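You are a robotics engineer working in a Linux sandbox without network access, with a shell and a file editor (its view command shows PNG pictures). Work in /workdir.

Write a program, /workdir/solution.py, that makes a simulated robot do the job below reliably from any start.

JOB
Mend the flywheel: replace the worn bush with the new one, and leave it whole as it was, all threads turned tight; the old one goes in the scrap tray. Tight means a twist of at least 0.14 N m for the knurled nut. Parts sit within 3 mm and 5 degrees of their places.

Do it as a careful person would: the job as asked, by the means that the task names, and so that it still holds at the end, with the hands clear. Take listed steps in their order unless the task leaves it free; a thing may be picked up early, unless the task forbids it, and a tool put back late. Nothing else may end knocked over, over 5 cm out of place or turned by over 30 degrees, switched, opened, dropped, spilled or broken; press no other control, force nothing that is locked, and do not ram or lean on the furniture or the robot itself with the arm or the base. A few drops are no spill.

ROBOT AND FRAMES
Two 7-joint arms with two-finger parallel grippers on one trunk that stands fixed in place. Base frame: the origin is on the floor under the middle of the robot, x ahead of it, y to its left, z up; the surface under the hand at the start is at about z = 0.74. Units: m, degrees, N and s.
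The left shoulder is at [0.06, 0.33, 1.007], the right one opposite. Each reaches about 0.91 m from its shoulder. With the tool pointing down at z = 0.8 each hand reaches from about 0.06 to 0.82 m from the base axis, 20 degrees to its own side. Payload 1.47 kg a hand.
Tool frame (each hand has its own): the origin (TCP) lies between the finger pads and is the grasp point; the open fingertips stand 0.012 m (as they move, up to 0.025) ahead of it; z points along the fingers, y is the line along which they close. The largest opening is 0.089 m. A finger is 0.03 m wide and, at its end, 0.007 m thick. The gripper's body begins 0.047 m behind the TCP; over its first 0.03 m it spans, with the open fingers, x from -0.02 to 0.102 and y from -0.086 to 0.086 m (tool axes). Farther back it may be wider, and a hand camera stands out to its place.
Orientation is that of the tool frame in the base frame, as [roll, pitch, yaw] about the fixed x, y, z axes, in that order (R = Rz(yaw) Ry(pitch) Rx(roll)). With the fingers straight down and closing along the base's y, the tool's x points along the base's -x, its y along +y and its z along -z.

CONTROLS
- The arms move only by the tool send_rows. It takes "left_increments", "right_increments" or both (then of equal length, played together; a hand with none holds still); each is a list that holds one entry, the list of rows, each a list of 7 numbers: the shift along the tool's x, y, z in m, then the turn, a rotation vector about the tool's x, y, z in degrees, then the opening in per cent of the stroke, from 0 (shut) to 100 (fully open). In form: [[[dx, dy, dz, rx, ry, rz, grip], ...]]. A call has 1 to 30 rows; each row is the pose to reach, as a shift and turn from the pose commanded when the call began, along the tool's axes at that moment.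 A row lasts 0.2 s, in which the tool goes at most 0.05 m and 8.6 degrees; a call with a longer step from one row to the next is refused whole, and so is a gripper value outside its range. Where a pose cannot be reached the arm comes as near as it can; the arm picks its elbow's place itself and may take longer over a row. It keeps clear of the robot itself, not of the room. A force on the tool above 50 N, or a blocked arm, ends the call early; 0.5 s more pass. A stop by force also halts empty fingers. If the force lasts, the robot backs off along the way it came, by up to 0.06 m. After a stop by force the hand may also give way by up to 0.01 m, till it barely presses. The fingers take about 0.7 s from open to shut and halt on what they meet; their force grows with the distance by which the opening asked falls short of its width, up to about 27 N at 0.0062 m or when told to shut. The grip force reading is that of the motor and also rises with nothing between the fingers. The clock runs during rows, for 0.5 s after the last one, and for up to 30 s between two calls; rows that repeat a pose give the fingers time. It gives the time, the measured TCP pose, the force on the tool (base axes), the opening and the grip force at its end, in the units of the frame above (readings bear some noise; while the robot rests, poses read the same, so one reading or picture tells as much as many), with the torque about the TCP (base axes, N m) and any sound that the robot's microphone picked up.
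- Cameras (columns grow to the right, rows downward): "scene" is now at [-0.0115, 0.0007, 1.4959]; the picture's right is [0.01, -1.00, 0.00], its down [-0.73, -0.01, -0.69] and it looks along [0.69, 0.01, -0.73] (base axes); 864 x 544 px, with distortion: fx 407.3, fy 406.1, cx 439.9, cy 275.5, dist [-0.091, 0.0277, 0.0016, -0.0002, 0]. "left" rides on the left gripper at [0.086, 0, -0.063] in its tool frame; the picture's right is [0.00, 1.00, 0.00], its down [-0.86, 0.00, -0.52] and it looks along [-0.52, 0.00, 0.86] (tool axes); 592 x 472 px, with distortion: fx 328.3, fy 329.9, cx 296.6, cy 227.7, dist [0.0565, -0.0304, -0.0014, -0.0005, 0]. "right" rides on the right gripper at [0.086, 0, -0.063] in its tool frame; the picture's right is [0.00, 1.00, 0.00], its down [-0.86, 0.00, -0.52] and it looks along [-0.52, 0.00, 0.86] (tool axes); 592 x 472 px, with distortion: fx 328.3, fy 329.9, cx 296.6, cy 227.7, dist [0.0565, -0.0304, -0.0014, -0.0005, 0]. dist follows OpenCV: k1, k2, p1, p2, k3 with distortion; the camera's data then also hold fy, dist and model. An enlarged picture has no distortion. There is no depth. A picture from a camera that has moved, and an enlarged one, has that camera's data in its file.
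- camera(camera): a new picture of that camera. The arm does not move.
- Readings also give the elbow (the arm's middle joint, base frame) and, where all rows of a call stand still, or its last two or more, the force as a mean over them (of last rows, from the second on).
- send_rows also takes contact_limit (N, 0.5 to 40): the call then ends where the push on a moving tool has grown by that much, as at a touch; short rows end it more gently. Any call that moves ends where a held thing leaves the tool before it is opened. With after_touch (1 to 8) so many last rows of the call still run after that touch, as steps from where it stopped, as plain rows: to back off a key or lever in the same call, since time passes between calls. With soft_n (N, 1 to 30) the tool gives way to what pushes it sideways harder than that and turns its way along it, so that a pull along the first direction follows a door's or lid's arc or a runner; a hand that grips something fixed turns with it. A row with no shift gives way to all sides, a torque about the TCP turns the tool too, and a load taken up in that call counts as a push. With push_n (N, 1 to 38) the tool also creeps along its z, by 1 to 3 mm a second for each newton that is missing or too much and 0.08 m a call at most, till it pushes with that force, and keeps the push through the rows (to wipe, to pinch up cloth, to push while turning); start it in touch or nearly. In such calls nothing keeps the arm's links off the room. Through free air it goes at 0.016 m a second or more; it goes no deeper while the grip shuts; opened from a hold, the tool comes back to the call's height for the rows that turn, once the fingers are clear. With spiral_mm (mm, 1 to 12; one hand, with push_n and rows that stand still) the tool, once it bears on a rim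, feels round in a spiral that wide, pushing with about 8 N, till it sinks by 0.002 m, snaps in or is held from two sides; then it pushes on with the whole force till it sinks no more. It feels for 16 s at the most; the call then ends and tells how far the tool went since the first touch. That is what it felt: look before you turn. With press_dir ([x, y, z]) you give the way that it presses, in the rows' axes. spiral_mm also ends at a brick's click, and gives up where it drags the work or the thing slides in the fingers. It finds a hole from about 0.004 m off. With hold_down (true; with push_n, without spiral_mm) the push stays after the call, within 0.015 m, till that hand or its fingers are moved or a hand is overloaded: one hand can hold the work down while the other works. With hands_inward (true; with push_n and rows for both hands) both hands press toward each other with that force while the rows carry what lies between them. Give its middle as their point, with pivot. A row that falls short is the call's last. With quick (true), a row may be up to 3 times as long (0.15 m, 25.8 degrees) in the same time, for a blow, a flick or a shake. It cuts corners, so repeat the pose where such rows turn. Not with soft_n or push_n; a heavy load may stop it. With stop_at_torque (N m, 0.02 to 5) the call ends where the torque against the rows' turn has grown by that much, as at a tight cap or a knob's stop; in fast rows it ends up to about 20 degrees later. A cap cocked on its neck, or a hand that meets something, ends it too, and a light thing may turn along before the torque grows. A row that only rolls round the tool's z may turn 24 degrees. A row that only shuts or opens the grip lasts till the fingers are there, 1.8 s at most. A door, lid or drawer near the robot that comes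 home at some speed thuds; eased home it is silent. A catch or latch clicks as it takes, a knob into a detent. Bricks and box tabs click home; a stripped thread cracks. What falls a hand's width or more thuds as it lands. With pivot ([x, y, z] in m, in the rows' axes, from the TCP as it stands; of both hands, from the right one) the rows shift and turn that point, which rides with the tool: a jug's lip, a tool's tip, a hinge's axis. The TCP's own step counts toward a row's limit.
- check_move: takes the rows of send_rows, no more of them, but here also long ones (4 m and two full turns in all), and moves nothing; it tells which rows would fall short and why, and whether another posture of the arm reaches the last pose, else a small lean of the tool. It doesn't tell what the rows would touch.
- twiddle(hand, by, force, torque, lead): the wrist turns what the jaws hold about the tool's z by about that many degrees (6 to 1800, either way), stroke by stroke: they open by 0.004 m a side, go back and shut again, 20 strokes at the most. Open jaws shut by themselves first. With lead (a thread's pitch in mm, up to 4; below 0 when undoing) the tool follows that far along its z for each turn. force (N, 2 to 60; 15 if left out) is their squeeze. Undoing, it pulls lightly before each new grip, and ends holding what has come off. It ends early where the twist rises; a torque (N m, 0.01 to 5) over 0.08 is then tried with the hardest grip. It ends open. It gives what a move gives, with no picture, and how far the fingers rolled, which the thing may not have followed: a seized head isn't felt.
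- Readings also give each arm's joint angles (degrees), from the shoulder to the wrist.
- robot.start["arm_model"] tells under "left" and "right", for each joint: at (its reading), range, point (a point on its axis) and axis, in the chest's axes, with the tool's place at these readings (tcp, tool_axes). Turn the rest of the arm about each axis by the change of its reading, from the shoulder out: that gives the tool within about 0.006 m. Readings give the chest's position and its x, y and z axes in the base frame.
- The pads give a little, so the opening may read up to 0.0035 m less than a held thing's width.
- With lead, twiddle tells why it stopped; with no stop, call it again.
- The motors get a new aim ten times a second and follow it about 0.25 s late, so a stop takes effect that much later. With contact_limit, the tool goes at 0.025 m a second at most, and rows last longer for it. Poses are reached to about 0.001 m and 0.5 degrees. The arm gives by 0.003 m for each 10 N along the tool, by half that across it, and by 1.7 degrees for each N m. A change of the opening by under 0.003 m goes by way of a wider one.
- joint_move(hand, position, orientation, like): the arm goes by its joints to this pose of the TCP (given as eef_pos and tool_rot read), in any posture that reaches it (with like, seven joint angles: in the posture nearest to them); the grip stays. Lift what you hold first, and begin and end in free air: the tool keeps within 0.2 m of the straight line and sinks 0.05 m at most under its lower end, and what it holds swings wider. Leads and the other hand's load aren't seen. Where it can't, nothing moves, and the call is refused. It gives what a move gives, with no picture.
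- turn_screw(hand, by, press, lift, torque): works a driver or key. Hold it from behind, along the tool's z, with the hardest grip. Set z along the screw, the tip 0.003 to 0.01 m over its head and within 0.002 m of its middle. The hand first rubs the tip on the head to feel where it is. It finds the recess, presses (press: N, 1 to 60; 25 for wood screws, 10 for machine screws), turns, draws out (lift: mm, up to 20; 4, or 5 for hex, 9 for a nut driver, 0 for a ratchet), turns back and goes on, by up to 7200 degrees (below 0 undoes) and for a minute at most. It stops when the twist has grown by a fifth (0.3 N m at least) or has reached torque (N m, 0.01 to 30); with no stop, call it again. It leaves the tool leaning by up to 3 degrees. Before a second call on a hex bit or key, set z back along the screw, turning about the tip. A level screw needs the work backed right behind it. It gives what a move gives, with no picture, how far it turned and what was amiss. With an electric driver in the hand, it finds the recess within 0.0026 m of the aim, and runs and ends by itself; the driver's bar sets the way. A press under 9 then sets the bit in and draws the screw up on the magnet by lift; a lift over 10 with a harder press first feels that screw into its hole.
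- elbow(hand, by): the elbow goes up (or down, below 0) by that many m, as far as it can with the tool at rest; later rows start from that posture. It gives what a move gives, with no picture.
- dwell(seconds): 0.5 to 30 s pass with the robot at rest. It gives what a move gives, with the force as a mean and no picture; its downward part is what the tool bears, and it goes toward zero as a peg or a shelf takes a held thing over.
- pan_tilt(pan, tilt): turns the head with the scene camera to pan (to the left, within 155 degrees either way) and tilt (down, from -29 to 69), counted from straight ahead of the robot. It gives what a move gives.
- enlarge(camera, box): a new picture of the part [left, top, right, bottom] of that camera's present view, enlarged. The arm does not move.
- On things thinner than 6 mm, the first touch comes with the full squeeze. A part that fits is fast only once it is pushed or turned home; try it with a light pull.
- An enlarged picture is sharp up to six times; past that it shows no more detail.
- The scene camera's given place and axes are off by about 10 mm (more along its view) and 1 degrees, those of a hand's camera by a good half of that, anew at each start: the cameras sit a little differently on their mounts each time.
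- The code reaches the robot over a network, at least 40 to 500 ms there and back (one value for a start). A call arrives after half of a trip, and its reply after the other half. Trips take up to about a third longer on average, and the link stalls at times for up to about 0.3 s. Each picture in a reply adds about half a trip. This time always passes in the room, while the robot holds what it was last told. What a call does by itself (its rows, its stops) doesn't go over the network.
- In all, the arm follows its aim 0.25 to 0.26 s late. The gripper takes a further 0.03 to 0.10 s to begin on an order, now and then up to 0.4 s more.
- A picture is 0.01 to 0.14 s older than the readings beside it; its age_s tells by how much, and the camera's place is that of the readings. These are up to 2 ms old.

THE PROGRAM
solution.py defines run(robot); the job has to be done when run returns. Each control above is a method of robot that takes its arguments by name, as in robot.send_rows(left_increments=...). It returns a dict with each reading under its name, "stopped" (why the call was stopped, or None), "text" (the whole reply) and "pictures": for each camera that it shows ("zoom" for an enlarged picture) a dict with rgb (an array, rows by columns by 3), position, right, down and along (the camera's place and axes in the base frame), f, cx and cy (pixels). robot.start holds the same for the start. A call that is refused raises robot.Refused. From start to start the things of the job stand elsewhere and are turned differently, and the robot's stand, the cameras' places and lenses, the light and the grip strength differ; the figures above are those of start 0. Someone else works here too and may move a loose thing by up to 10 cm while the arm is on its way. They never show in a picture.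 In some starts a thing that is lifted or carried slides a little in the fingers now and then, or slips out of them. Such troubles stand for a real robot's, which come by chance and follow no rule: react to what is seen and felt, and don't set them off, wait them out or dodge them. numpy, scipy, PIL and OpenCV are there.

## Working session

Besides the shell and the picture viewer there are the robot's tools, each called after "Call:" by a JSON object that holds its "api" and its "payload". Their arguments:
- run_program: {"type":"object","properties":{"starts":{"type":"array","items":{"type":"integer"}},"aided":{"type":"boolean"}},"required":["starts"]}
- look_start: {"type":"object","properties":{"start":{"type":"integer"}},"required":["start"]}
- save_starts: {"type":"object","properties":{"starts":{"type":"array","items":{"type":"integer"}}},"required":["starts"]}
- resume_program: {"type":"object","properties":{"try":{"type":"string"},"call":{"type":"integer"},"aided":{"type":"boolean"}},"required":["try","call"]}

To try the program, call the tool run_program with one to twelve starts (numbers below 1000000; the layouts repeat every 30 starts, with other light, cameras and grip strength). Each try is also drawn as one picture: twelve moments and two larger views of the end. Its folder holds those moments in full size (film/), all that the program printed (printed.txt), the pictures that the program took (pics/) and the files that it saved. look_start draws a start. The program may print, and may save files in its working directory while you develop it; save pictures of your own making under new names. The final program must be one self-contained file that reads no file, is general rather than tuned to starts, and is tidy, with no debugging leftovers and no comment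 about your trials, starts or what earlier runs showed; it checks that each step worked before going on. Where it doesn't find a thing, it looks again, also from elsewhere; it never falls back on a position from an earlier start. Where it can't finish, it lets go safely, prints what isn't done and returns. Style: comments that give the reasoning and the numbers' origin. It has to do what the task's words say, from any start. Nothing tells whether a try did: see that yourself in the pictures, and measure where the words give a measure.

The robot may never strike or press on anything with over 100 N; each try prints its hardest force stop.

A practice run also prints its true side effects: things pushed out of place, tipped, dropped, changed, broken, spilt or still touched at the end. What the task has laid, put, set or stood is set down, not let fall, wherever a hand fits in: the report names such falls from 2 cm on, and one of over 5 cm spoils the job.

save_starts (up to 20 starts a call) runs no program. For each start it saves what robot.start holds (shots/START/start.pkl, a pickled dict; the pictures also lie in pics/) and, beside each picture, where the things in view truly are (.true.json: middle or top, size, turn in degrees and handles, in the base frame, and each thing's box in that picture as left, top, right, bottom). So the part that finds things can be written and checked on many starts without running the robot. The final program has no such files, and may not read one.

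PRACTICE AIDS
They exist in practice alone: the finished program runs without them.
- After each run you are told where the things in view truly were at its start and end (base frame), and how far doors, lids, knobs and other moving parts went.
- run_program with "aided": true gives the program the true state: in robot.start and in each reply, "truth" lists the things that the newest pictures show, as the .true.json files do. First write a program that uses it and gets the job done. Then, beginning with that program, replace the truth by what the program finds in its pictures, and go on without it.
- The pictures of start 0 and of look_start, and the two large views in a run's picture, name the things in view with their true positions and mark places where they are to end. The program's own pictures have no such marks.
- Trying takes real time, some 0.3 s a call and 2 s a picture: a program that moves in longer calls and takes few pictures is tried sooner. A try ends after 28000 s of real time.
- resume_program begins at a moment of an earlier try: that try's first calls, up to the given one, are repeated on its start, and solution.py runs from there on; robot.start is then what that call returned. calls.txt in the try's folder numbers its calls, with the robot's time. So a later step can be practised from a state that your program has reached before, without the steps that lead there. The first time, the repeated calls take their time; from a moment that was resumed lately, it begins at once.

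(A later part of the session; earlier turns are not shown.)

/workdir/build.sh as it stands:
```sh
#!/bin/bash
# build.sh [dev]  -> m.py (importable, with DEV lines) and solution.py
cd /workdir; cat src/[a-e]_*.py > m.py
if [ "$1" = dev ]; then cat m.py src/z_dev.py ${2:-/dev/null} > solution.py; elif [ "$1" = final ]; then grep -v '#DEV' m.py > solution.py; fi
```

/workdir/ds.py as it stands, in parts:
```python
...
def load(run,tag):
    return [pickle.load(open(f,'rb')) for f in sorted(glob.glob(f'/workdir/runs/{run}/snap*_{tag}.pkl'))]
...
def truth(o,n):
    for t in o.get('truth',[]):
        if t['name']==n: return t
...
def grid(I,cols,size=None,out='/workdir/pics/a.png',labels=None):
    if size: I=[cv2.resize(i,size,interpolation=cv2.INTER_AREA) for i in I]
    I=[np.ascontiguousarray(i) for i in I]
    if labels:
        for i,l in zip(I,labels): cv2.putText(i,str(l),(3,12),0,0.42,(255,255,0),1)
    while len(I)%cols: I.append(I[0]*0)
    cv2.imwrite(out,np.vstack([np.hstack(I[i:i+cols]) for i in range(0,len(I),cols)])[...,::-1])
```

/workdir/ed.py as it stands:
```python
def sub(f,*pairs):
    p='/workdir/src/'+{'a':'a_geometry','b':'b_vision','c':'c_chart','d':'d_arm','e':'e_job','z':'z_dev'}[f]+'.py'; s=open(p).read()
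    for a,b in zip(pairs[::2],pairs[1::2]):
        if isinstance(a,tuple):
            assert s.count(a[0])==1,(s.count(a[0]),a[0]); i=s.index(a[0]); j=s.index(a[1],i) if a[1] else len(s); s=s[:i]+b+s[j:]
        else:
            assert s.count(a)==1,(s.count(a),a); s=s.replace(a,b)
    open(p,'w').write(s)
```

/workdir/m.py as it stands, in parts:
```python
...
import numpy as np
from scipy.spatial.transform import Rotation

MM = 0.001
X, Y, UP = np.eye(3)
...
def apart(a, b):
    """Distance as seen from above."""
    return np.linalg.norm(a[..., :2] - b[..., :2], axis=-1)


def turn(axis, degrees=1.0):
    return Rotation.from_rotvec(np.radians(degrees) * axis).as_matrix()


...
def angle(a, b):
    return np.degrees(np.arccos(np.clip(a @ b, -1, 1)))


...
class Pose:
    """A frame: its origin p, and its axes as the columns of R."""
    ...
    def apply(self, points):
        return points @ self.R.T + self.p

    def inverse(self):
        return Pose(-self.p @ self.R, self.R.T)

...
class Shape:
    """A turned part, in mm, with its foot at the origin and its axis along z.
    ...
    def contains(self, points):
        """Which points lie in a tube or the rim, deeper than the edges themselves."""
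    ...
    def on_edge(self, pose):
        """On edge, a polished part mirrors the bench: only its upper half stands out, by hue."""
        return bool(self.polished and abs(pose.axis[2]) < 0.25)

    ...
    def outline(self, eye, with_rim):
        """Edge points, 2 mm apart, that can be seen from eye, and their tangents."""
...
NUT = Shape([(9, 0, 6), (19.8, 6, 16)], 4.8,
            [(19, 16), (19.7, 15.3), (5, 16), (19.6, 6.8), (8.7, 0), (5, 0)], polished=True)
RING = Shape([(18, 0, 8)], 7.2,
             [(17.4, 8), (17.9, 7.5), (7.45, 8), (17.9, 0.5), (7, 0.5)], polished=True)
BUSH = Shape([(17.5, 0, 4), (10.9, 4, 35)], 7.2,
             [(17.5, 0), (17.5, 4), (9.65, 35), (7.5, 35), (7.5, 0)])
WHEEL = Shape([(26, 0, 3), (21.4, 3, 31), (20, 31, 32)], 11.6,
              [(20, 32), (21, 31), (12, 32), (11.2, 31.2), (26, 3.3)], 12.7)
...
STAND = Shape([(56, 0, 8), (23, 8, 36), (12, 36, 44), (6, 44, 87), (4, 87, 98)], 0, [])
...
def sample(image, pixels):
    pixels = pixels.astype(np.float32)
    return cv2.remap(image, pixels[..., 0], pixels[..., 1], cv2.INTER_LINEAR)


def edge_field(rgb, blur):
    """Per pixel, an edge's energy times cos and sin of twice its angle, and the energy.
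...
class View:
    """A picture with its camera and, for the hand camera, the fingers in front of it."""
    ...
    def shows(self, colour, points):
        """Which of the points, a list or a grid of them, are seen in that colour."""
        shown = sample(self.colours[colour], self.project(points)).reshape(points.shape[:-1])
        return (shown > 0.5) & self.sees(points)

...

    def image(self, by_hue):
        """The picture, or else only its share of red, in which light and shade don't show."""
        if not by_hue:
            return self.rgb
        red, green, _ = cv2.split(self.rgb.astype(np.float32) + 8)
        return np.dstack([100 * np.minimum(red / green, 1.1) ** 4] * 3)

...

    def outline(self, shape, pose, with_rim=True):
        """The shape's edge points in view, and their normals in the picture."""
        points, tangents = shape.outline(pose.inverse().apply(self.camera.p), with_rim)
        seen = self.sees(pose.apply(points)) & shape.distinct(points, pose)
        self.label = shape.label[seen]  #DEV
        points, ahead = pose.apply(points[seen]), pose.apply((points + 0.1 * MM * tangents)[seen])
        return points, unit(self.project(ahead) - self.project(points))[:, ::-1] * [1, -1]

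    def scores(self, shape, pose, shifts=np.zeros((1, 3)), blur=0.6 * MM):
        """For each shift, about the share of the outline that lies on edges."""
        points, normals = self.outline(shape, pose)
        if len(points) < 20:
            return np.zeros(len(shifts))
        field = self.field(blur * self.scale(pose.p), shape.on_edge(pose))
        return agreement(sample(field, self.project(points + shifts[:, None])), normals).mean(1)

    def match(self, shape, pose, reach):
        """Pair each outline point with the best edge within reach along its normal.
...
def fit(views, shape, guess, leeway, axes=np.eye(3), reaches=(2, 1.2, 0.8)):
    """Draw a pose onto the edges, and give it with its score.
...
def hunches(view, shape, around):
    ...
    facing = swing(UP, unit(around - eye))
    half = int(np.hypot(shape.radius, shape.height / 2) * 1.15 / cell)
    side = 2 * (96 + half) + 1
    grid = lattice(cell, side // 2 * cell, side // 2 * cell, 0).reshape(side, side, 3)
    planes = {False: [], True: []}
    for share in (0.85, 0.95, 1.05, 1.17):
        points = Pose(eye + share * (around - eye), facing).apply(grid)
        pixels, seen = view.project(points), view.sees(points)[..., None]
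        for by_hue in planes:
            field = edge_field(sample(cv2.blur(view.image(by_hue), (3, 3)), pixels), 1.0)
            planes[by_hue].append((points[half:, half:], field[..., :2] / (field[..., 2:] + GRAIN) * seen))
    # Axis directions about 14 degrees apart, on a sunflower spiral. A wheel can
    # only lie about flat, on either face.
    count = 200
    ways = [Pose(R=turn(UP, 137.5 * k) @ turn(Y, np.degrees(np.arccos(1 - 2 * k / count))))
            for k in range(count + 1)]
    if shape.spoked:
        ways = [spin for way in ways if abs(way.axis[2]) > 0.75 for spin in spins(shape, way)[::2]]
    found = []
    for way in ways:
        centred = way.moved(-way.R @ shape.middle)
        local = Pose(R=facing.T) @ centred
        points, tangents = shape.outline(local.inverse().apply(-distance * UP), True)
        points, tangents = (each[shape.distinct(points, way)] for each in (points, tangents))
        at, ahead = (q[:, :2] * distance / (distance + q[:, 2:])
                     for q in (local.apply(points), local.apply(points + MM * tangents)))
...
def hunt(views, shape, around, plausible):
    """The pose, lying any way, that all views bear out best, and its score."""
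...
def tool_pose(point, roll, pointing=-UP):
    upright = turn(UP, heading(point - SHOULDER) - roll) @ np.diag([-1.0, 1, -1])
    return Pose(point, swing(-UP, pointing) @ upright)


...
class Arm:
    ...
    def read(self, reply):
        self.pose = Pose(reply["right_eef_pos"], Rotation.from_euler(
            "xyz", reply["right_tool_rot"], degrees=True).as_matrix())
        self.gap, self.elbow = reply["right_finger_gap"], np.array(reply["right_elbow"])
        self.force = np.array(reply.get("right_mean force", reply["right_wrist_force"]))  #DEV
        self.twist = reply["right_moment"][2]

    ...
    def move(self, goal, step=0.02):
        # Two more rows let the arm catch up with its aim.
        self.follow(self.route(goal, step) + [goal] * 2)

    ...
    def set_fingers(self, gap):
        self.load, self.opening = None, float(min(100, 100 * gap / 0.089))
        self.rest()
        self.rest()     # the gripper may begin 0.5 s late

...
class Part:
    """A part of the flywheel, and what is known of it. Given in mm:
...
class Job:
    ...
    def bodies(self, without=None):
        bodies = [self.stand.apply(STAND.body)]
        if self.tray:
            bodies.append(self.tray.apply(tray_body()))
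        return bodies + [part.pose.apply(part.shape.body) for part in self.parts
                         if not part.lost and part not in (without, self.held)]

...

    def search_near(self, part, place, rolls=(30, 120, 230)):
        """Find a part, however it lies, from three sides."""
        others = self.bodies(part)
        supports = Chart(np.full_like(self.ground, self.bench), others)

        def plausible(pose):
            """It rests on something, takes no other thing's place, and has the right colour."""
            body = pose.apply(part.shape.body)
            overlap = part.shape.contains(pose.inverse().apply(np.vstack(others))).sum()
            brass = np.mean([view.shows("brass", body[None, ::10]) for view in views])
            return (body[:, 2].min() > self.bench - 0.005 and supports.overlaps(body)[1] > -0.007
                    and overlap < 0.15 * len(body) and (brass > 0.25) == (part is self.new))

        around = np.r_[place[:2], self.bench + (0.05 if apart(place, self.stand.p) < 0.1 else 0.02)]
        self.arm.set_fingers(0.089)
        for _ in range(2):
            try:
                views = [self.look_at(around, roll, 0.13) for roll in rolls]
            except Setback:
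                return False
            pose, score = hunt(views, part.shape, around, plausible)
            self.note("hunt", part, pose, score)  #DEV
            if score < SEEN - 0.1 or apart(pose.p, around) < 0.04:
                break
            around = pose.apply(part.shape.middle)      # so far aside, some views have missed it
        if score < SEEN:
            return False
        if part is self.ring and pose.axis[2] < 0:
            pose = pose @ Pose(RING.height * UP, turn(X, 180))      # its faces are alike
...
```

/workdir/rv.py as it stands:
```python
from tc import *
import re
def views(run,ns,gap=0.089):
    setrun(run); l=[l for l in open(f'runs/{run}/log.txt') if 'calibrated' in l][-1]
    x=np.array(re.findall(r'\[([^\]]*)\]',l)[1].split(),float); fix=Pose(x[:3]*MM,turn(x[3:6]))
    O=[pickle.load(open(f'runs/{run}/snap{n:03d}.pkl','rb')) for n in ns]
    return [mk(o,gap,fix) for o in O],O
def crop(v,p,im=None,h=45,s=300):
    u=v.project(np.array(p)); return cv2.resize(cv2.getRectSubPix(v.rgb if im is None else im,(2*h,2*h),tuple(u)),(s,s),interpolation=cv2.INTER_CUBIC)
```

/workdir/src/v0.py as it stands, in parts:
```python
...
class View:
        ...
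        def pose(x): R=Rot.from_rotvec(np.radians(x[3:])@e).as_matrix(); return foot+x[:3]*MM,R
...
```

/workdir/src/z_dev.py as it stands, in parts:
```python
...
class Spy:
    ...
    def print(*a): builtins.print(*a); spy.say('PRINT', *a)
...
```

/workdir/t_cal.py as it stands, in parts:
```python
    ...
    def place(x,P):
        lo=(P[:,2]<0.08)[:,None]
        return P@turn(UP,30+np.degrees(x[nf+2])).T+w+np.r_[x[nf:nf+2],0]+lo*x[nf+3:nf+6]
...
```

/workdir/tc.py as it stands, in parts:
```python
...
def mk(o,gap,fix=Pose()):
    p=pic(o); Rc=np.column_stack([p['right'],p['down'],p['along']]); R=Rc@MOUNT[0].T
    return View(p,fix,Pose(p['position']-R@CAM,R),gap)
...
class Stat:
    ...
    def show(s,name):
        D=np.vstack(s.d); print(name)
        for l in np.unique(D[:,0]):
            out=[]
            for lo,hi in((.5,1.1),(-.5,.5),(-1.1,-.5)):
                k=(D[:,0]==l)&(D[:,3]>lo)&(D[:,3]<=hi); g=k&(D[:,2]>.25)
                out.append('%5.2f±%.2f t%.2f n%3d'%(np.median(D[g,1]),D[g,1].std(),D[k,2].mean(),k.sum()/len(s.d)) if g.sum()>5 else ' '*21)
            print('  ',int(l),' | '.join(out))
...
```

```bash
cd /workdir; for s in 112 114; do echo == $s; grep -E "PRINT|hunt|STEP|!!" runs/028_start$s/log.txt | grep -v "^\[19 " | sed 's/ true tilt/ tt/' | cut -c1-118; done; grep -h "!!" runs/028_start1{01,02,03,10}/log.txt | grep -vE "torque grew|left the tool|thud" | cut -c1-200
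```

```text
== 112
[22 52.4] STEP park knurled nut
[97 181.9] STEP park clutch ring
[115 217.0] STEP park wheel
[126 236.0] PRINT INJECT wheel [ 0.576 -0.153  0.895] 0
[131 241.1] PRINT wheel: it slipped (injected)
[142 258.6] hunt wheel [ 0.5784 -0.1511  0.7991] tilt 14.0 q 0.64 ERR [-0.6 -0.1  0.1] tt 14
[142 258.6] STEP park wheel
[162 315.6] STEP scrap worn bush
[177 343.9]   !! send_rows ['stopped in row 5 (right hand): the held thing left the tool; the commanded pose is now th
[177 343.9] PRINT worn bush: it slipped out of the fingers
[188 361.0] hunt worn bush [ 0.5521 -0.0008  0.7574] tilt 101.6 q 0.66 ERR [-0.9 -0.8 -0.6] tt 102
[195 386.8] hunt worn bush [ 0.5525 -0.0003  0.7567] tilt 102.1 q 0.73 ERR [-0.5 -0.3 -1.3] tt 102
[195 386.8] STEP fit_on new bush
[222 439.1] STEP fit_on wheel
[244 483.7] STEP fit_on clutch ring
[257 504.4] PRINT INJECT clutch ring [ 0.522 -0.084  0.85 ] 0
[262 509.5] PRINT clutch ring: it slipped (injected)
[273 526.8] hunt clutch ring [ 0.5231 -0.0835  0.743 ] tilt 1.0 q 0.87 ERR [ 0.1  0.5 -1. ] tt 0
[273 526.8] STEP fit_on clutch ring
[288 561.9] PRINT INJECT clutch ring [ 0.549 -0.102  0.87 ] -39
[291 565.0]   !! send_rows ['heard: thud, thud'] [24, 21, 17, 108, -50, 68, -58]
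[294 569.8] PRINT clutch ring: it slipped (injected)
[305 588.1] hunt clutch ring [ 0.5928 -0.0928  0.7841] tilt 86.0 q 0.46 ERR [ 288.8 -490.8  780.1] tt 0
[312 613.1] hunt clutch ring [ 0.6809 -0.1191  0.7766] tilt 97.2 q 0.53 ERR [ 376.9 -517.1  772.6] tt 0
[312 613.1] STEP park clutch ring
[317 628.5] PRINT clutch ring: it is not where it was expected
[327 649.2] hunt clutch ring [ 0.6754 -0.1735  0.7842] tilt 94.9 q 0.48 ERR [ 371.4 -571.5  780.2] tt 0
[334 674.3] hunt clutch ring [ 0.6339 -0.2171  0.7864] tilt 77.1 q 0.49 ERR [ 329.9 -615.1  782.4] tt 0
[346 708.3] hunt clutch ring [ 0.5713 -0.0372  0.7637] tilt 109.3 q 0.39 ERR [ 267.3 -435.2  759.7] tt 0
[355 736.6] hunt clutch ring [ 0.668  -0.1516  0.8035] tilt 84.2 q 0.49 ERR [ 364.  -549.6  799.5] tt 0
[362 763.5] hunt clutch ring [ 0.6559 -0.1042  0.7852] tilt 88.6 q 0.51 ERR [ 351.9 -502.2  781.2] tt 0
[362 763.5] STEP park clutch ring
[362 763.5] PRINT clutch ring: the hand can't get there
[363 776.1] STEP park wheel
[375 801.3] PRINT INJECT wheel [ 0.58  -0.146  0.896] 0
[380 806.6] PRINT wheel: it slipped (injected)
[391 824.1] hunt wheel [ 0.5863 -0.1469  0.798 ] tilt 139.2 q 0.25 ERR [ 5.3 -1.9 -2. ] tt 55
[403 866.6] hunt wheel [ 0.5988 -0.152   0.8174] tilt 143.2 q 0.20 ERR [17.8 -7.  17.4] tt 55
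[412 904.7] hunt wheel [ 0.6108 -0.1203  0.8298] tilt 139.8 q 0.18 ERR [29.8 24.7 29.8] tt 55
[421 943.7] hunt wheel [ 0.5817 -0.1465  0.792 ] tilt 144.3 q 0.21 ERR [ 0.7 -1.5 -8. ] tt 55
[430 983.1] hunt wheel [ 0.54   -0.0755  0.7638] tilt 164.8 q 0.19 ERR [-41.   69.5 -36.2] tt 55
[430 983.1] PRINT Stopped: the wheel was not found.
[433 1013.5] PRINT Not done: the wheel is not in its seat; the clutch ring is not in its seat; the knurled nut is not 
== 114
[22 53.2] STEP park knurled nut
[97 189.0] STEP park clutch ring
[111 217.9] PRINT INJECT clutch ring [ 0.47 -0.17  0.83] -32
[117 225.8] PRINT clutch ring: it slipped (injected)
[128 243.8] hunt clutch ring [ 0.4942 -0.1767  0.7426] tilt 1.9 q 0.89 ERR [ 0.2  0.3 -1.4] tt 0
[128 243.8] STEP park wheel
[148 296.5] STEP scrap worn bush
[163 326.3] PRINT INJECT worn bush [ 0.636 -0.053  0.893] 0
[164 327.3]   !! send_rows ['heard: thud'] [9, 35, 25, 86, -26, 59, -113]
[168 331.7] PRINT worn bush: it slipped (injected)
[179 350.1] hunt worn bush [0.6342 0.0081 0.7564] tilt 176.6 q 0.79 ERR [ 0.2  0.1 -0.6] tt 180
[186 376.6] hunt worn bush [0.6335 0.0088 0.7566] tilt 179.4 q 0.78 ERR [-0.5  0.8 -0.4] tt 180
[186 376.6] STEP scrap worn bush
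[190 393.0] PRINT worn bush: the hand can't get there
[208 429.9] hunt worn bush [ 0.6178 -0.0187  0.7566] tilt 178.2 q 0.81 ERR [-0.2  0.3 -0.4] tt 180
[208 429.9] STEP scrap worn bush
[212 445.8] PRINT worn bush: the hand can't get there
[230 482.8] hunt worn bush [ 0.6513 -0.0186  0.756 ] tilt 179.3 q 0.87 ERR [-0.7  0.4 -1. ] tt 180
[230 482.8] STEP scrap worn bush
[234 499.2] PRINT worn bush: the hand can't get there
[252 536.2] hunt worn bush [ 0.6829 -0.0261  0.7559] tilt 179.1 q 0.86 ERR [-0.1  0.9 -1.1] tt 180
[252 536.2] STEP scrap worn bush
[256 552.4] PRINT worn bush: the hand can't get there
[274 589.6] hunt worn bush [ 0.7016 -0.0553  0.7563] tilt 179.4 q 0.85 ERR [-0.4  0.7 -0.7] tt 180
[274 589.6] STEP scrap worn bush
[278 605.7] PRINT worn bush: the hand can't get there
[296 642.9] hunt worn bush [ 0.7115 -0.0884  0.7562] tilt 178.6 q 0.86 ERR [-0.5  0.6 -0.8] tt 180
[296 642.9] STEP scrap worn bush
[300 658.6] PRINT worn bush: the hand can't get there
[317 694.3] hunt worn bush [ 0.7169 -0.0964  0.7522] tilt 102.1 q 0.71 ERR [-0.1  0.6 -1.8] tt 102
[317 694.3] STEP scrap worn bush
[340 749.0] STEP fit_on new bush
[370 799.3] STEP fit_on wheel
[391 864.5]   !! send_rows ['the right tool went since the first touch: [-0.0002, -0.0001, -0.0003]'] [12, 35, 13, 92,
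[397 870.7] STEP fit_on clutch ring
[412 897.2] PRINT INJECT clutch ring [ 0.585 -0.122  0.901] 41
[415 900.0]   !! send_rows ['right hand out of reach, approached as far as the arm can: row 1 (row 1: the arm is stret
[415 900.0] PRINT clutch ring: the arm fell short
[416 901.0]   !! send_rows ['right hand out of reach, approached as far as the arm can: row 2 (row 2: the arm is stret
[424 915.5] hunt clutch ring [ 0.5557 -0.1188  0.8106] tilt 0.9 q 0.69 ERR [-0.3  0.2 -0.4] tt 0
[424 915.5] STEP park clutch ring
[443 957.8] STEP fit_on clutch ring
[457 982.4] PRINT INJECT clutch ring [ 0.606 -0.088  0.884] 0
[462 987.8] PRINT clutch ring: it slipped (injected)
[473 1006.1] hunt clutch ring [ 0.6692 -0.1003  0.8004] tilt 90.5 q 0.56 ERR [ 62.2 -27.3  32.4] tt 90
[480 1031.9] hunt clutch ring [ 0.6599 -0.0603  0.7849] tilt 83.6 q 0.54 ERR [52.9 12.7 16.9] tt 90
[480 1031.9] STEP park clutch ring
[480 1031.9] PRINT clutch ring: the hand can't get there
[481 1044.8] STEP park wheel
[508 1102.2] hunt clutch ring [0.7012 0.0384 0.7709] tilt 66.7 q 0.37 ERR [ 94.2 111.4   2.9] tt 90
[520 1137.8] hunt clutch ring [ 0.5983 -0.1432  0.7662] tilt 113.7 q 0.41 ERR [ -8.7 -70.2  -1.8] tt 90
[527 1166.2] hunt clutch ring [ 0.6265 -0.1466  0.763 ] tilt 105.4 q 0.38 ERR [ 19.5 -73.6  -5. ] tt 90
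[536 1197.1] hunt clutch ring [0.7609 0.1135 0.7593] tilt 60.5 q 0.45 ERR [153.9 186.5  -8.7] tt 90
[543 1225.7] hunt clutch ring [0.795  0.1168 0.7589] tilt 152.7 q 0.38 ERR [188.  189.8  -9.1] tt 90
[543 1225.7] PRINT Stopped: the clutch ring was not found.
[546 1244.8] PRINT Not done: the wheel is not in its seat; the clutch ring is not in its seat; the knurled nut is not 
[223 470.2]   !! send_rows ['right hand out of reach, approached as far as the arm can: row 8 (row 8: the arm is stretched; short by 0.009 m and 0.0 degrees)'] [19, 63, 2, 28, -2, 89, -60]
[221 439.8]   !! check_move ['right hand would fall short: row 3, 4, 5, 6, 7 (row 3: the arm is stretched; short by 0.004 m and 5.0 degrees; no clear posture reaches the last pose from here; it does w
[251 498.9]   !! check_move ['right hand would fall short: row 7, 8, 9, 10 (row 7: the arm is stretched; short by 0.004 m and 7.0 degrees; no clear posture reaches the last pose from here; it does wit
```

```bash
cd /workdir; grep -l "^\[223 470.2" runs/028_*/log.txt; python - <<'EOF'
from rv import *
I=[]
V,O=views('028_start114',(469,471,473,516,518,520,532,534))
for v in V: I.append(crop(v,[0.607,-0.073,0.768],h=70))
V,O=views('028_start112',(387,389,391,403))
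for v in V: I.append(crop(v,[0.581,-0.145,0.8],h=150))
grid(I,4)
EOF
```

```text
runs/028_start103/log.txt
```

View /workdir/pics/a.png

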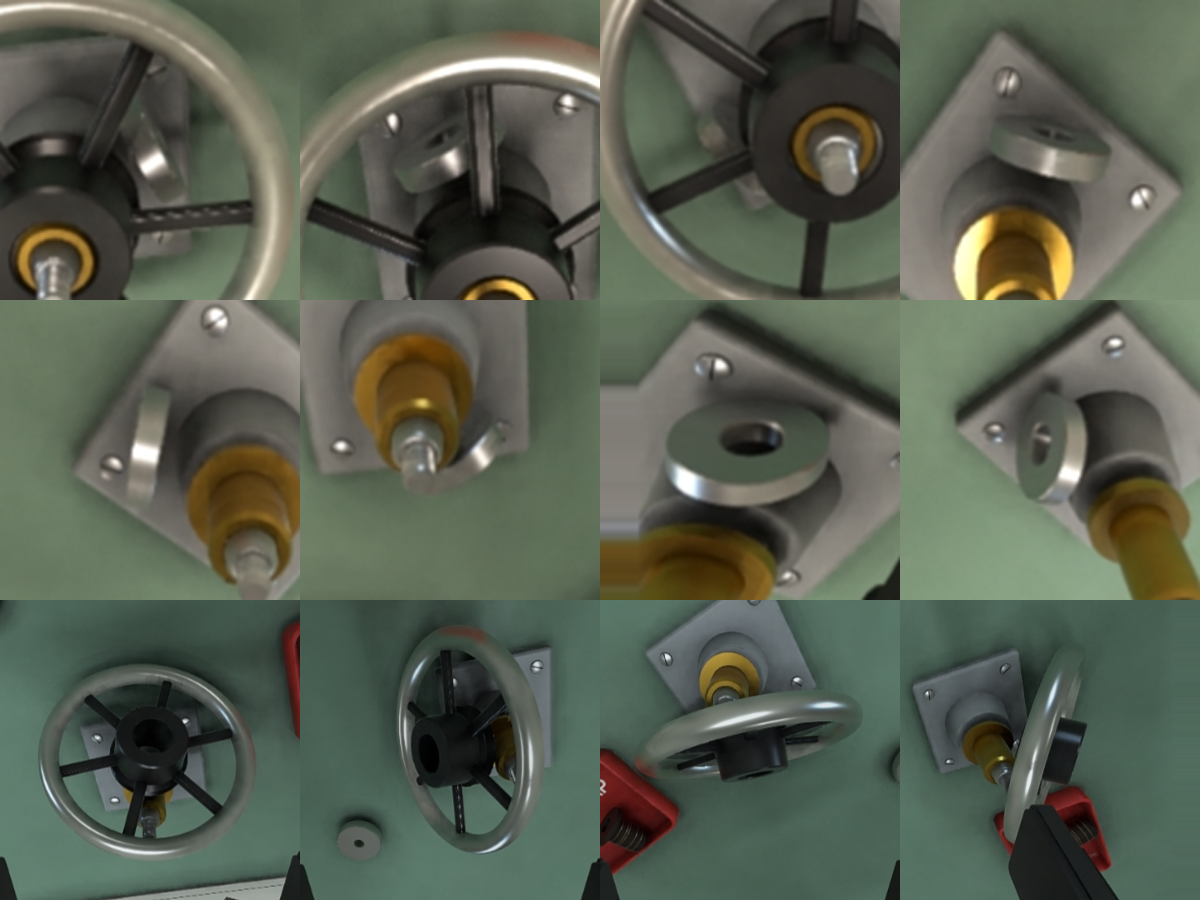

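```bash
cd /workdir; cat > src/x_peek.py <<'EOF'
def EXTRA(job):
    r=job.robot; a=job.arm; a.set_fingers(0.089)
    T={t['name']:t for t in r.camera(camera='right')['truth']}
    c=np.array([t for n,t in T.items() if n in('knurled nut','clutch ring') and 60<t['tilt']<120][0]['centre'])+[0.004,-0.003,0]
    for roll in (230,120,30):
        a.move(tool_pose(c+0.135*UP,roll)); r.camera(camera='right'); r.enlarge(camera='right',box=[148,68,444,304]); r.enlarge(camera='right',box=[222,127,370,245])
EOF
./build.sh dev src/x_peek.py; grep -B3 -A3 "^\[223 470.2" runs/028_start103/log.txt | cut -c1-130
```

```text
[209 451.6] option 2.0 roll 302 lean 0 spare 0.088
[214 457.9] PRINT INJECT new bush [ 0.728 -0.094  0.84 ] 39
[220 466.0] PRINT new bush: it slipped (injected)
[223 470.2]   !! send_rows ['right hand out of reach, approached as far as the arm can: row 8 (row 8: the arm is stretched; short 
[231 486.0] hunt new bush [ 0.7388 -0.0581  0.7582] tilt 0.1 q 0.88 ERR [-0.2  0.9  1.2] true tilt 0
[231 486.0] STEP fit_on new bush
[231 486.0] option 2.1 roll 41 lean 10 spare 0.027
```

Call:
{"api": "resume_program", "payload": {"try": "028_start114", "call": 516, "aided": true}}

```text
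start 114: the program ran to its end; ended at 1146 s after 15 calls; force stops 0; side effects: none; picture: runs/029_start114/film.png
truly, at the start (base frame, m): new bush middle [0.571, 0.006, 0.757], turned -115.0 degrees; spoked wheel middle [0.617, -0.103, 0.804], turned -90.0 degrees; clutch ring middle [0.617, -0.103, 0.824], turned -90.0 degrees; knurled nut middle [0.617, -0.103, 0.836], turned -90.0 degrees; scrap top [0.678, 0.065, 0.744], turned -94.0 degrees; form slice middle [0.519, 0.277, 0.75], turned -94.0 degrees; finial middle [0.627, 0.192, 0.751], turned -90.0 degrees
truly, at the end (base frame, m): new bush middle [0.617, -0.103, 0.802], turned 60.0 degrees; spoked wheel middle [0.5, 0.07, 0.756], turned -75.0 degrees; clutch ring middle [0.607, -0.073, 0.768], turned 25.0 degrees; knurled nut middle [0.46, -0.07, 0.748], turned -79.0 degrees; worn bush middle [0.677, 0.082, 0.758], turned 93.0 degrees; scrap top [0.679, 0.077, 0.744], turned -100.0 degrees; scrap tray middle [0.679, 0.077, 0.751], turned -100.0 degrees; flywheel leaflet middle [0.866, -0.033, 0.873], turned -89.0 degrees; finial middle [0.627, 0.192, 0.751], turned -90.0 degrees; form slice middle [0.624, 0.277, 0.75], turned -87.0 degrees; form slice middle [0.519, 0.277, 0.75], turned -94.0 degrees; form slice middle [0.736, 0.277, 0.75], turned -95.0 degrees; form slice middle [0.514, 0.397, 0.75], turned -85.0 degrees
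```

Call:
{"api": "resume_program", "payload": {"try": "026_start103", "call": 175, "aided": true}}

```text
start 103: the program ran to its end; ended at 402 s after 15 calls; force stops 0; side effects: none; picture: runs/030_start103/film.png
truly, at the start (base frame, m): new bush middle [0.727, -0.095, 0.757], turned 18.0 degrees; spoked wheel middle [0.667, -0.153, 0.804], turned -90.0 degrees; clutch ring middle [0.667, -0.153, 0.824], turned -90.0 degrees; knurled nut middle [0.667, -0.153, 0.836], turned -90.0 degrees; scrap top [0.649, 0.032, 0.744], turned 154.0 degrees; form slice middle [0.569, 0.227, 0.75], turned -94.0 degrees; scrap tray middle [0.649, 0.032, 0.751], turned 154.0 degrees; finial middle [0.677, 0.142, 0.751], turned -90.0 degrees; form slice middle [0.564, 0.347, 0.75], turned -85.0 degrees; form slice middle [0.674, 0.227, 0.75], turned -87.0 degrees
truly, at the end (base frame, m): new bush middle [0.727, -0.095, 0.757], turned 18.0 degrees; spoked wheel middle [0.667, -0.153, 0.804], turned -90.0 degrees; clutch ring middle [0.667, -0.153, 0.824], turned -90.0 degrees; knurled nut middle [0.513, -0.116, 0.76], turned 33.0 degrees; scrap top [0.649, 0.032, 0.744], turned 154.0 degrees; scrap tray middle [0.649, 0.032, 0.751], turned 154.0 degrees; finial middle [0.677, 0.142, 0.751], turned -90.0 degrees; form slice middle [0.569, 0.227, 0.75], turned -94.0 degrees; flywheel leaflet middle [0.914, -0.191, 0.873], turned -94.0 degrees; form slice middle [0.674, 0.227, 0.75], turned -87.0 degrees
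```

```bash
cd /workdir; ls runs/029_start114/*.pkl | xargs -n1 basename | xargs; cat >> rv.py <<'EOF'
def views2(run,base,ns,gap=0.089):
    views(base,[]); l=[l for l in open(f'runs/{base}/log.txt') if 'calibrated' in l][-1]
    x=np.array(re.findall(r'\[([^\]]*)\]',l)[1].split(),float); fix=Pose(x[:3]*MM,turn(x[3:6]))
    O=[pickle.load(open(f'runs/{run}/snap{n:03d}.pkl','rb')) for n in ns]
    return [mk(o,gap,fix) for o in O],O
EOF
cat > t9.py <<'EOF'
from rv import *
I=[]; im0=View.image; d0=Shape.distinct
IM={'hue':im0,'rgb':lambda s,h:s.rgb,'both':lambda s,h:np.dstack([im0(s,True),s.rgb])}
for run,base,S,name in(('029_start114','028_start114',RING,'clutch ring'),('030_start103','026_start103',NUT,'knurled nut')):
  for z in (2,1,0):
    V,O=views2(run,base,(5+z,9+z,13+z)); c=np.array(truth(O[0],name)['centre']); out=[]
    for k,f in IM.items():
      for half in (1,0):
        View.image=f; Shape.distinct=d0 if half else (lambda s,p,q:np.ones(len(p),bool))
        for v in V: v.fields={}
        if z==2 and k=='hue' and half:
            G=[Pose(c,turn(UP,a)@turn(Y,90))@Pose(-S.middle) for a in range(0,360,5)]
            g=max(G,key=lambda g:sum(v.scores(S,g)[0] for v in V))
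        p,q=fit(V,S,g,[2,2,2,2,2,9]); out.append('%s%s %.2f'%(k,'/2' if half else '',q))
    print(name,'zoom',2**z,*out,sep=' | ')
    if z: I+=[crop(v,c,h=40*2**z) for v in V]
grid(I,6,(213,213))
EOF
OMP_NUM_THREADS=1 python t9.py
```

```text
snap003.pkl snap005.pkl snap006.pkl snap007.pkl snap009.pkl snap010.pkl snap011.pkl snap013.pkl snap014.pkl snap015.pkl
clutch ring | zoom | 4 | hue/2 0.52 | hue 0.50 | rgb/2 0.75 | rgb 0.66 | both/2 0.74 | both 0.67
clutch ring | zoom | 2 | hue/2 0.49 | hue 0.47 | rgb/2 0.75 | rgb 0.66 | both/2 0.73 | both 0.65
clutch ring | zoom | 1 | hue/2 0.38 | hue 0.40 | rgb/2 0.74 | rgb 0.61 | both/2 0.71 | both 0.62
knurled nut | zoom | 4 | hue/2 0.64 | hue 0.49 | rgb/2 0.56 | rgb 0.49 | both/2 0.70 | both 0.59
knurled nut | zoom | 2 | hue/2 0.61 | hue 0.46 | rgb/2 0.50 | rgb 0.44 | both/2 0.66 | both 0.56
knurled nut | zoom | 1 | hue/2 0.59 | hue 0.42 | rgb/2 0.44 | rgb 0.38 | both/2 0.63 | both 0.50
```

View /workdir/pics/a.png

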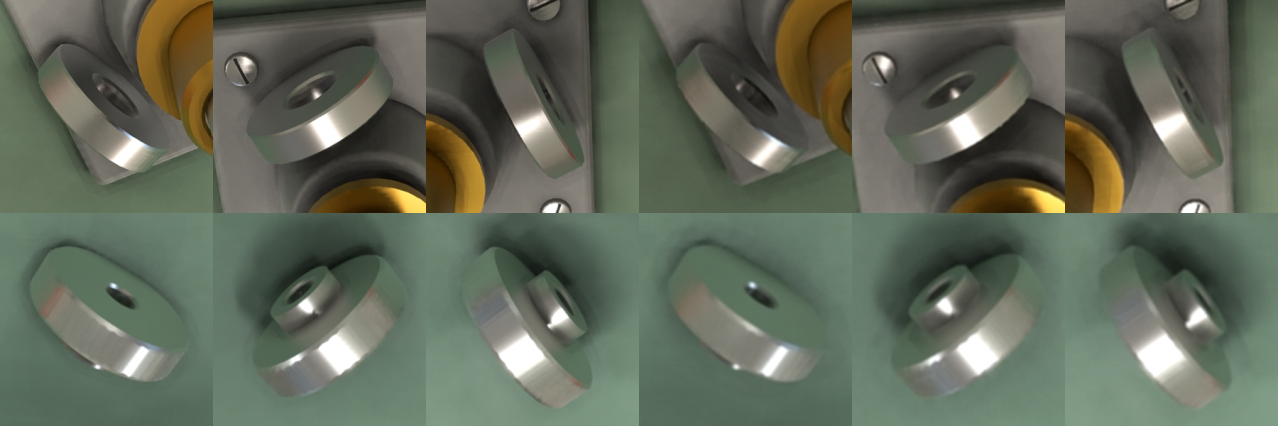

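```bash
cd /workdir; cat > /tmp/e8.py <<'EOF'
from ed import sub
sub('b',
('    def image(self, by_hue):','    def outline(self, shape, pose'),
'''    def image(self, with_hue):
        """The picture; for faint edges also its share of red, in which light and shade don't show."""
        if not with_hue:
            return self.rgb
        red, green, _ = cv2.split(self.rgb.astype(np.float32) + 8)
        return np.dstack([self.rgb] + [100 * np.minimum(red / green, 1.1) ** 4] * 3)

    def field(self, blur, with_hue):
        key = max(1.0, round(2 * blur) / 2), with_hue
        if key not in self.fields:
            self.fields[key] = edge_field(self.image(with_hue), key[0])
        return self.fields[key]

''',
'''        for by_hue in planes:
            field = edge_field(sample(cv2.blur(view.image(by_hue), (3, 3)), pixels), 1.0)
            planes[by_hue].append(''','''        for with_hue in planes:
            field = edge_field(sample(cv2.blur(view.image(with_hue), (3, 3)), pixels), 1.0)
            planes[with_hue].append(''',
'[100 * np.minimum(red / green, 1.1) ** 4] * 3)','[300 * np.minimum(red / green, 1.1) ** 4])',
'np.dstack([self.rgb] + [300 * np.minimum(red / green, 1.1) ** 4])','np.dstack([self.rgb, 300 * np.minimum(red / green, 1.1) ** 4])',
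'''A wheel can
    # only lie about flat, on either face.''','''A wheel can
    # lean on the stand, but not stay on edge.''',
'abs(way.axis[2]) > 0.75','not -0.85 < way.axis[2] < 0.35')
sub('e',
('        others = self.bodies(part)\n        supports','        around = np.r_[place[:2]'),'',
'hunt(views, part.shape, around, plausible)','hunt(views, part.shape, around, self.plausibility(part, views))',
'''    def search_near(self, part''','''    def plausibility(self, part, views):
        """A test of a pose: the part rests on something, takes no other's place, and has its colour."""
        others = np.vstack(self.bodies(part))

        def plausible(pose):
            body = pose.apply(part.shape.body)
            height = body[:, 2].min() - self.bench
            borne = height < 0.004 or neighbours.query(body[::3], distance_upper_bound=0.012)[0].min() < np.inf
            overlap = part.shape.contains(pose.inverse().apply(others)).sum()
            brass = np.mean([view.shows("brass", body[None, ::10]) for view in views])
            # On edge, it can only have come to rest on the bench or the stand's plate.
            return (borne and -0.005 < height < (0.013 if part.shape.on_edge(pose) else STAND.height + 0.003)
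                    and overlap < 0.15 * len(body) and (brass > 0.25) == (part is self.new))

        neighbours = KDTree(others)
        return plausible

    def search_near(self, part''')
sub('a','from scipy.spatial.transform','from scipy.spatial import KDTree\nfrom scipy.spatial.transform')
EOF
PYTHONPATH=. python /tmp/e8.py; ./build.sh; cat > th.py <<'EOF'
from rv import *
import os,time
mode=sys.argv[1]; names=sys.argv[2].split(',')
if mode=='full': Shape.distinct=lambda s,p,q:np.ones(len(p),bool)
NM={'wheel':'spoked wheel'}
for d in sorted(glob.glob(sys.argv[3] if len(sys.argv)>3 else 'runs/02[268]_*')):
    run=d[5:]; L=open(d+'/log.txt').read().split('\n'); snaps=sorted(int(f[-7:-4]) for f in glob.glob(d+'/snap*.pkl'))
    cal=[l for l in L if 'calibrated' in l][-1]; sp=np.array(re.findall(r'\[([^\]]*)\]',cal)[2].split(),float)
    for l in L:
        g=re.match(r'\[(\d+) \S+ hunt (.*?) (\[|None)',l)
        if not g or g[2].split()[-1] not in names: continue
        ns=[n for n in snaps if n<=int(g[1])][-3:]; V,O=views(run,ns)
        j=Job.__new__(Job); j.bench=sp[2]; j.stand=Pose(sp); j.held=None; j.parts=[]; j.tray=None
        T={t['name']:t for o in O for t in o['truth']}
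        if 'scrap tray' in T: t=T['scrap tray']; j.tray=Pose([*t['centre'][:2],sp[2]],turn(UP,t['yaw']))
        for n,S in(('worn bush',BUSH),('new bush',BUSH),('wheel',WHEEL),('clutch ring',RING),('knurled nut',NUT)):
            p=Part.__new__(Part); p.name=n; p.shape=S; t=T.get(NM.get(n,n)); p.lost=not t; j.parts.append(p)
            if t: p.pose=Pose(np.array(t['centre'])-S.middle,turn(UP,t['yaw']))
            if n==g[2]: part,tt=p,t
        j.new=j.parts[1]; ar=V[0].tool.apply(0.13*UP); t0=time.time()
        p,q=hunt(V,part.shape,ar,j.plausibility(part,V)); c=np.array(tt['centre']) if tt else np.zeros(3)
        e=np.linalg.norm(p.apply(part.shape.middle)-c)*1000 if p else 999
        print(run[:3],run[9:],g[1],g[2][-4:],'d%.2f'%apart(ar,c),'tt',tt and tt['tilt'],'OK ' if e<3 else 'no ','%.2f'%q,p and round(angle(p.axis,UP)),'%ds'%(time.time()-t0),flush=True)
EOF
export OMP_NUM_THREADS=1; timeout 570 python th.py half nut,ring > /tmp/a.txt & timeout 570 python th.py full nut,ring > /tmp/b.txt; wait; paste /tmp/a.txt <(cut -d' ' -f8- /tmp/b.txt)
```

```text
022 0 105  nut d0.09 tt 180 OK  0.73 179 9s	180 OK  0.73 179 8s
022 0 112  nut d0.00 tt 180 OK  0.58 178 9s	180 OK  0.58 178 8s
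022 0 133  nut d0.13 tt 0 no  0.52 76 9s	0 OK  0.80 1 9s
022 0 140  nut d0.00 tt 0 OK  0.86 0 9s	0 OK  0.86 0 9s
022 8 105  nut d0.08 tt 0 OK  0.84 1 9s	0 OK  0.84 1 8s
022 8 112  nut d0.00 tt 0 OK  0.73 1 9s	0 OK  0.73 1 8s
026 101 128  nut d0.07 tt 180 OK  0.78 178 9s	180 OK  0.78 178 9s
026 101 135  nut d0.00 tt 180 OK  0.78 179 9s	180 OK  0.78 179 9s
026 101 427  nut d0.01 tt 90 OK  0.71 90 9s	90 OK  0.57 89 9s
026 101 439  nut d0.02 tt 90 no  0.61 91 8s	90 no  0.39 70 9s
026 101 448  nut d0.37 tt 90 no  0.17 79 9s	90 no  0.31 20 9s
026 101 457  nut d0.15 tt 90 no  0.46 81 9s	90 no  0.33 106 9s
026 101 466  nut d0.27 tt 90 no  0.46 76 9s	90 no  0.40 68 8s
026 101 473  nut d0.38 tt 90 no  0.51 80 9s	90 no  0.42 71 8s
026 101 523  nut d0.01 tt 90 no  0.36 96 9s	90 no  0.35 113 9s
026 101 535  nut d0.15 tt 90 no  0.46 76 10s	90 no  0.34 62 10s
026 101 544  nut d0.27 tt 90 no  0.44 79 9s	90 no  0.43 67 9s
026 101 551  nut d0.39 tt 90 no  0.49 93 9s	90 no  0.41 72 9s
026 102 142 ring d0.01 tt 180 OK  0.85 1 9s	OK  0.85 1 9s
026 103 146  nut d0.02 tt 180 no  0.54 76 9s	180 OK  0.61 178 10s
026 103 175  nut d0.00 tt 90 OK  0.63 90 9s	90 OK  0.51 89 9s
026 103 187  nut d0.01 tt 90 OK  0.63 90 9s	90 no  0.34 115 9s
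026 103 196  nut d0.36 tt 90 no  0.32 89 9s	90 no  0.20 93 9s
026 103 205  nut d0.16 tt 90 no  0.00 None 9s	90 no  0.37 68 10s
026 103 214  nut d0.21 tt 90 no  0.44 95 10s	90 no  0.40 66 9s
026 103 271  nut d0.01 tt 90 OK  0.65 90 10s	90 no  0.24 48 10s
026 103 284  nut d0.25 tt 90 no  0.49 101 9s	90 no  0.35 111 9s
026 103 293  nut d0.16 tt 90 no  0.26 94 10s	90 no  0.26 156 9s
026 103 302  nut d0.21 tt 90 no  0.47 92 10s	90 no  0.34 108 9s
026 104 150 ring d0.13 tt 0 no  0.57 76 9s	no  0.41 104 9s
026 104 157 ring d0.04 tt 0 OK  0.53 1 8s	OK  0.53 1 9s
026 106 303 ring d0.01 tt 11 OK  0.76 10 8s	OK  0.76 10 9s
026 106 332 ring d0.01 tt 180 OK  0.68 1 8s	OK  0.68 1 9s
028 101 106  nut d0.04 tt 0 OK  0.90 0 8s	0 OK  0.90 0 9s
028 101 113  nut d0.00 tt 0 OK  0.88 0 8s	0 OK  0.88 0 9s
028 102 128 ring d0.03 tt 0 OK  0.88 1 8s	OK  0.88 1 8s
028 103 124  nut d0.07 tt 180 no  0.57 97 8s	180 no  0.41 59 9s
028 103 131  nut d0.00 tt 180 OK  0.76 178 10s	180 OK  0.76 178 9s
028 112 273 ring d0.00 tt 0 OK  0.87 1 9s	OK  0.87 1 9s
028 112 305 ring d0.56 tt 0 no  0.47 104 9s	no  0.44 82 9s
028 112 312 ring d0.57 tt 0 no  0.43 82 8s	no  0.54 113 8s
028 112 327 ring d0.64 tt 0 no  0.00 None 8s	no  0.44 116 8s
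028 112 334 ring d0.68 tt 0 no  0.33 107 8s	no  0.41 110 8s
028 112 346 ring d0.51 tt 0 no  0.53 89 8s	no  0.46 78 8s
028 112 355 ring d0.63 tt 0 no  0.00 None 7s	no  0.36 65 8s
028 112 362 ring d0.66 tt 0 no  0.00 None 8s	no  0.47 97 9s
028 114 128 ring d0.02 tt 0 OK  0.89 2 8s	OK  0.89 2 9s
028 114 424 ring d0.01 tt 0 no  0.00 None 8s	OK  0.69 1 9s
028 114 473 ring d0.02 tt 90 no  0.00 None 7s	no  0.40 109 9s
028 114 480 ring d0.07 tt 90 no  0.00 None 8s	no  0.44 109 9s
028 114 508 ring d0.06 tt 90 OK  0.71 90 9s	OK  0.61 90 10s
028 114 520 ring d0.03 tt 90 OK  0.64 89 9s	no  0.46 113 9s
028 114 527 ring d0.07 tt 90 no  0.30 80 9s	no  0.35 82 9s
028 114 536 ring d0.16 tt 90 no  0.63 77 9s	no  0.52 101 9s
028 114 543 ring d0.24 tt 90 no  0.35 88 9s	no  0.31 54 9s
```

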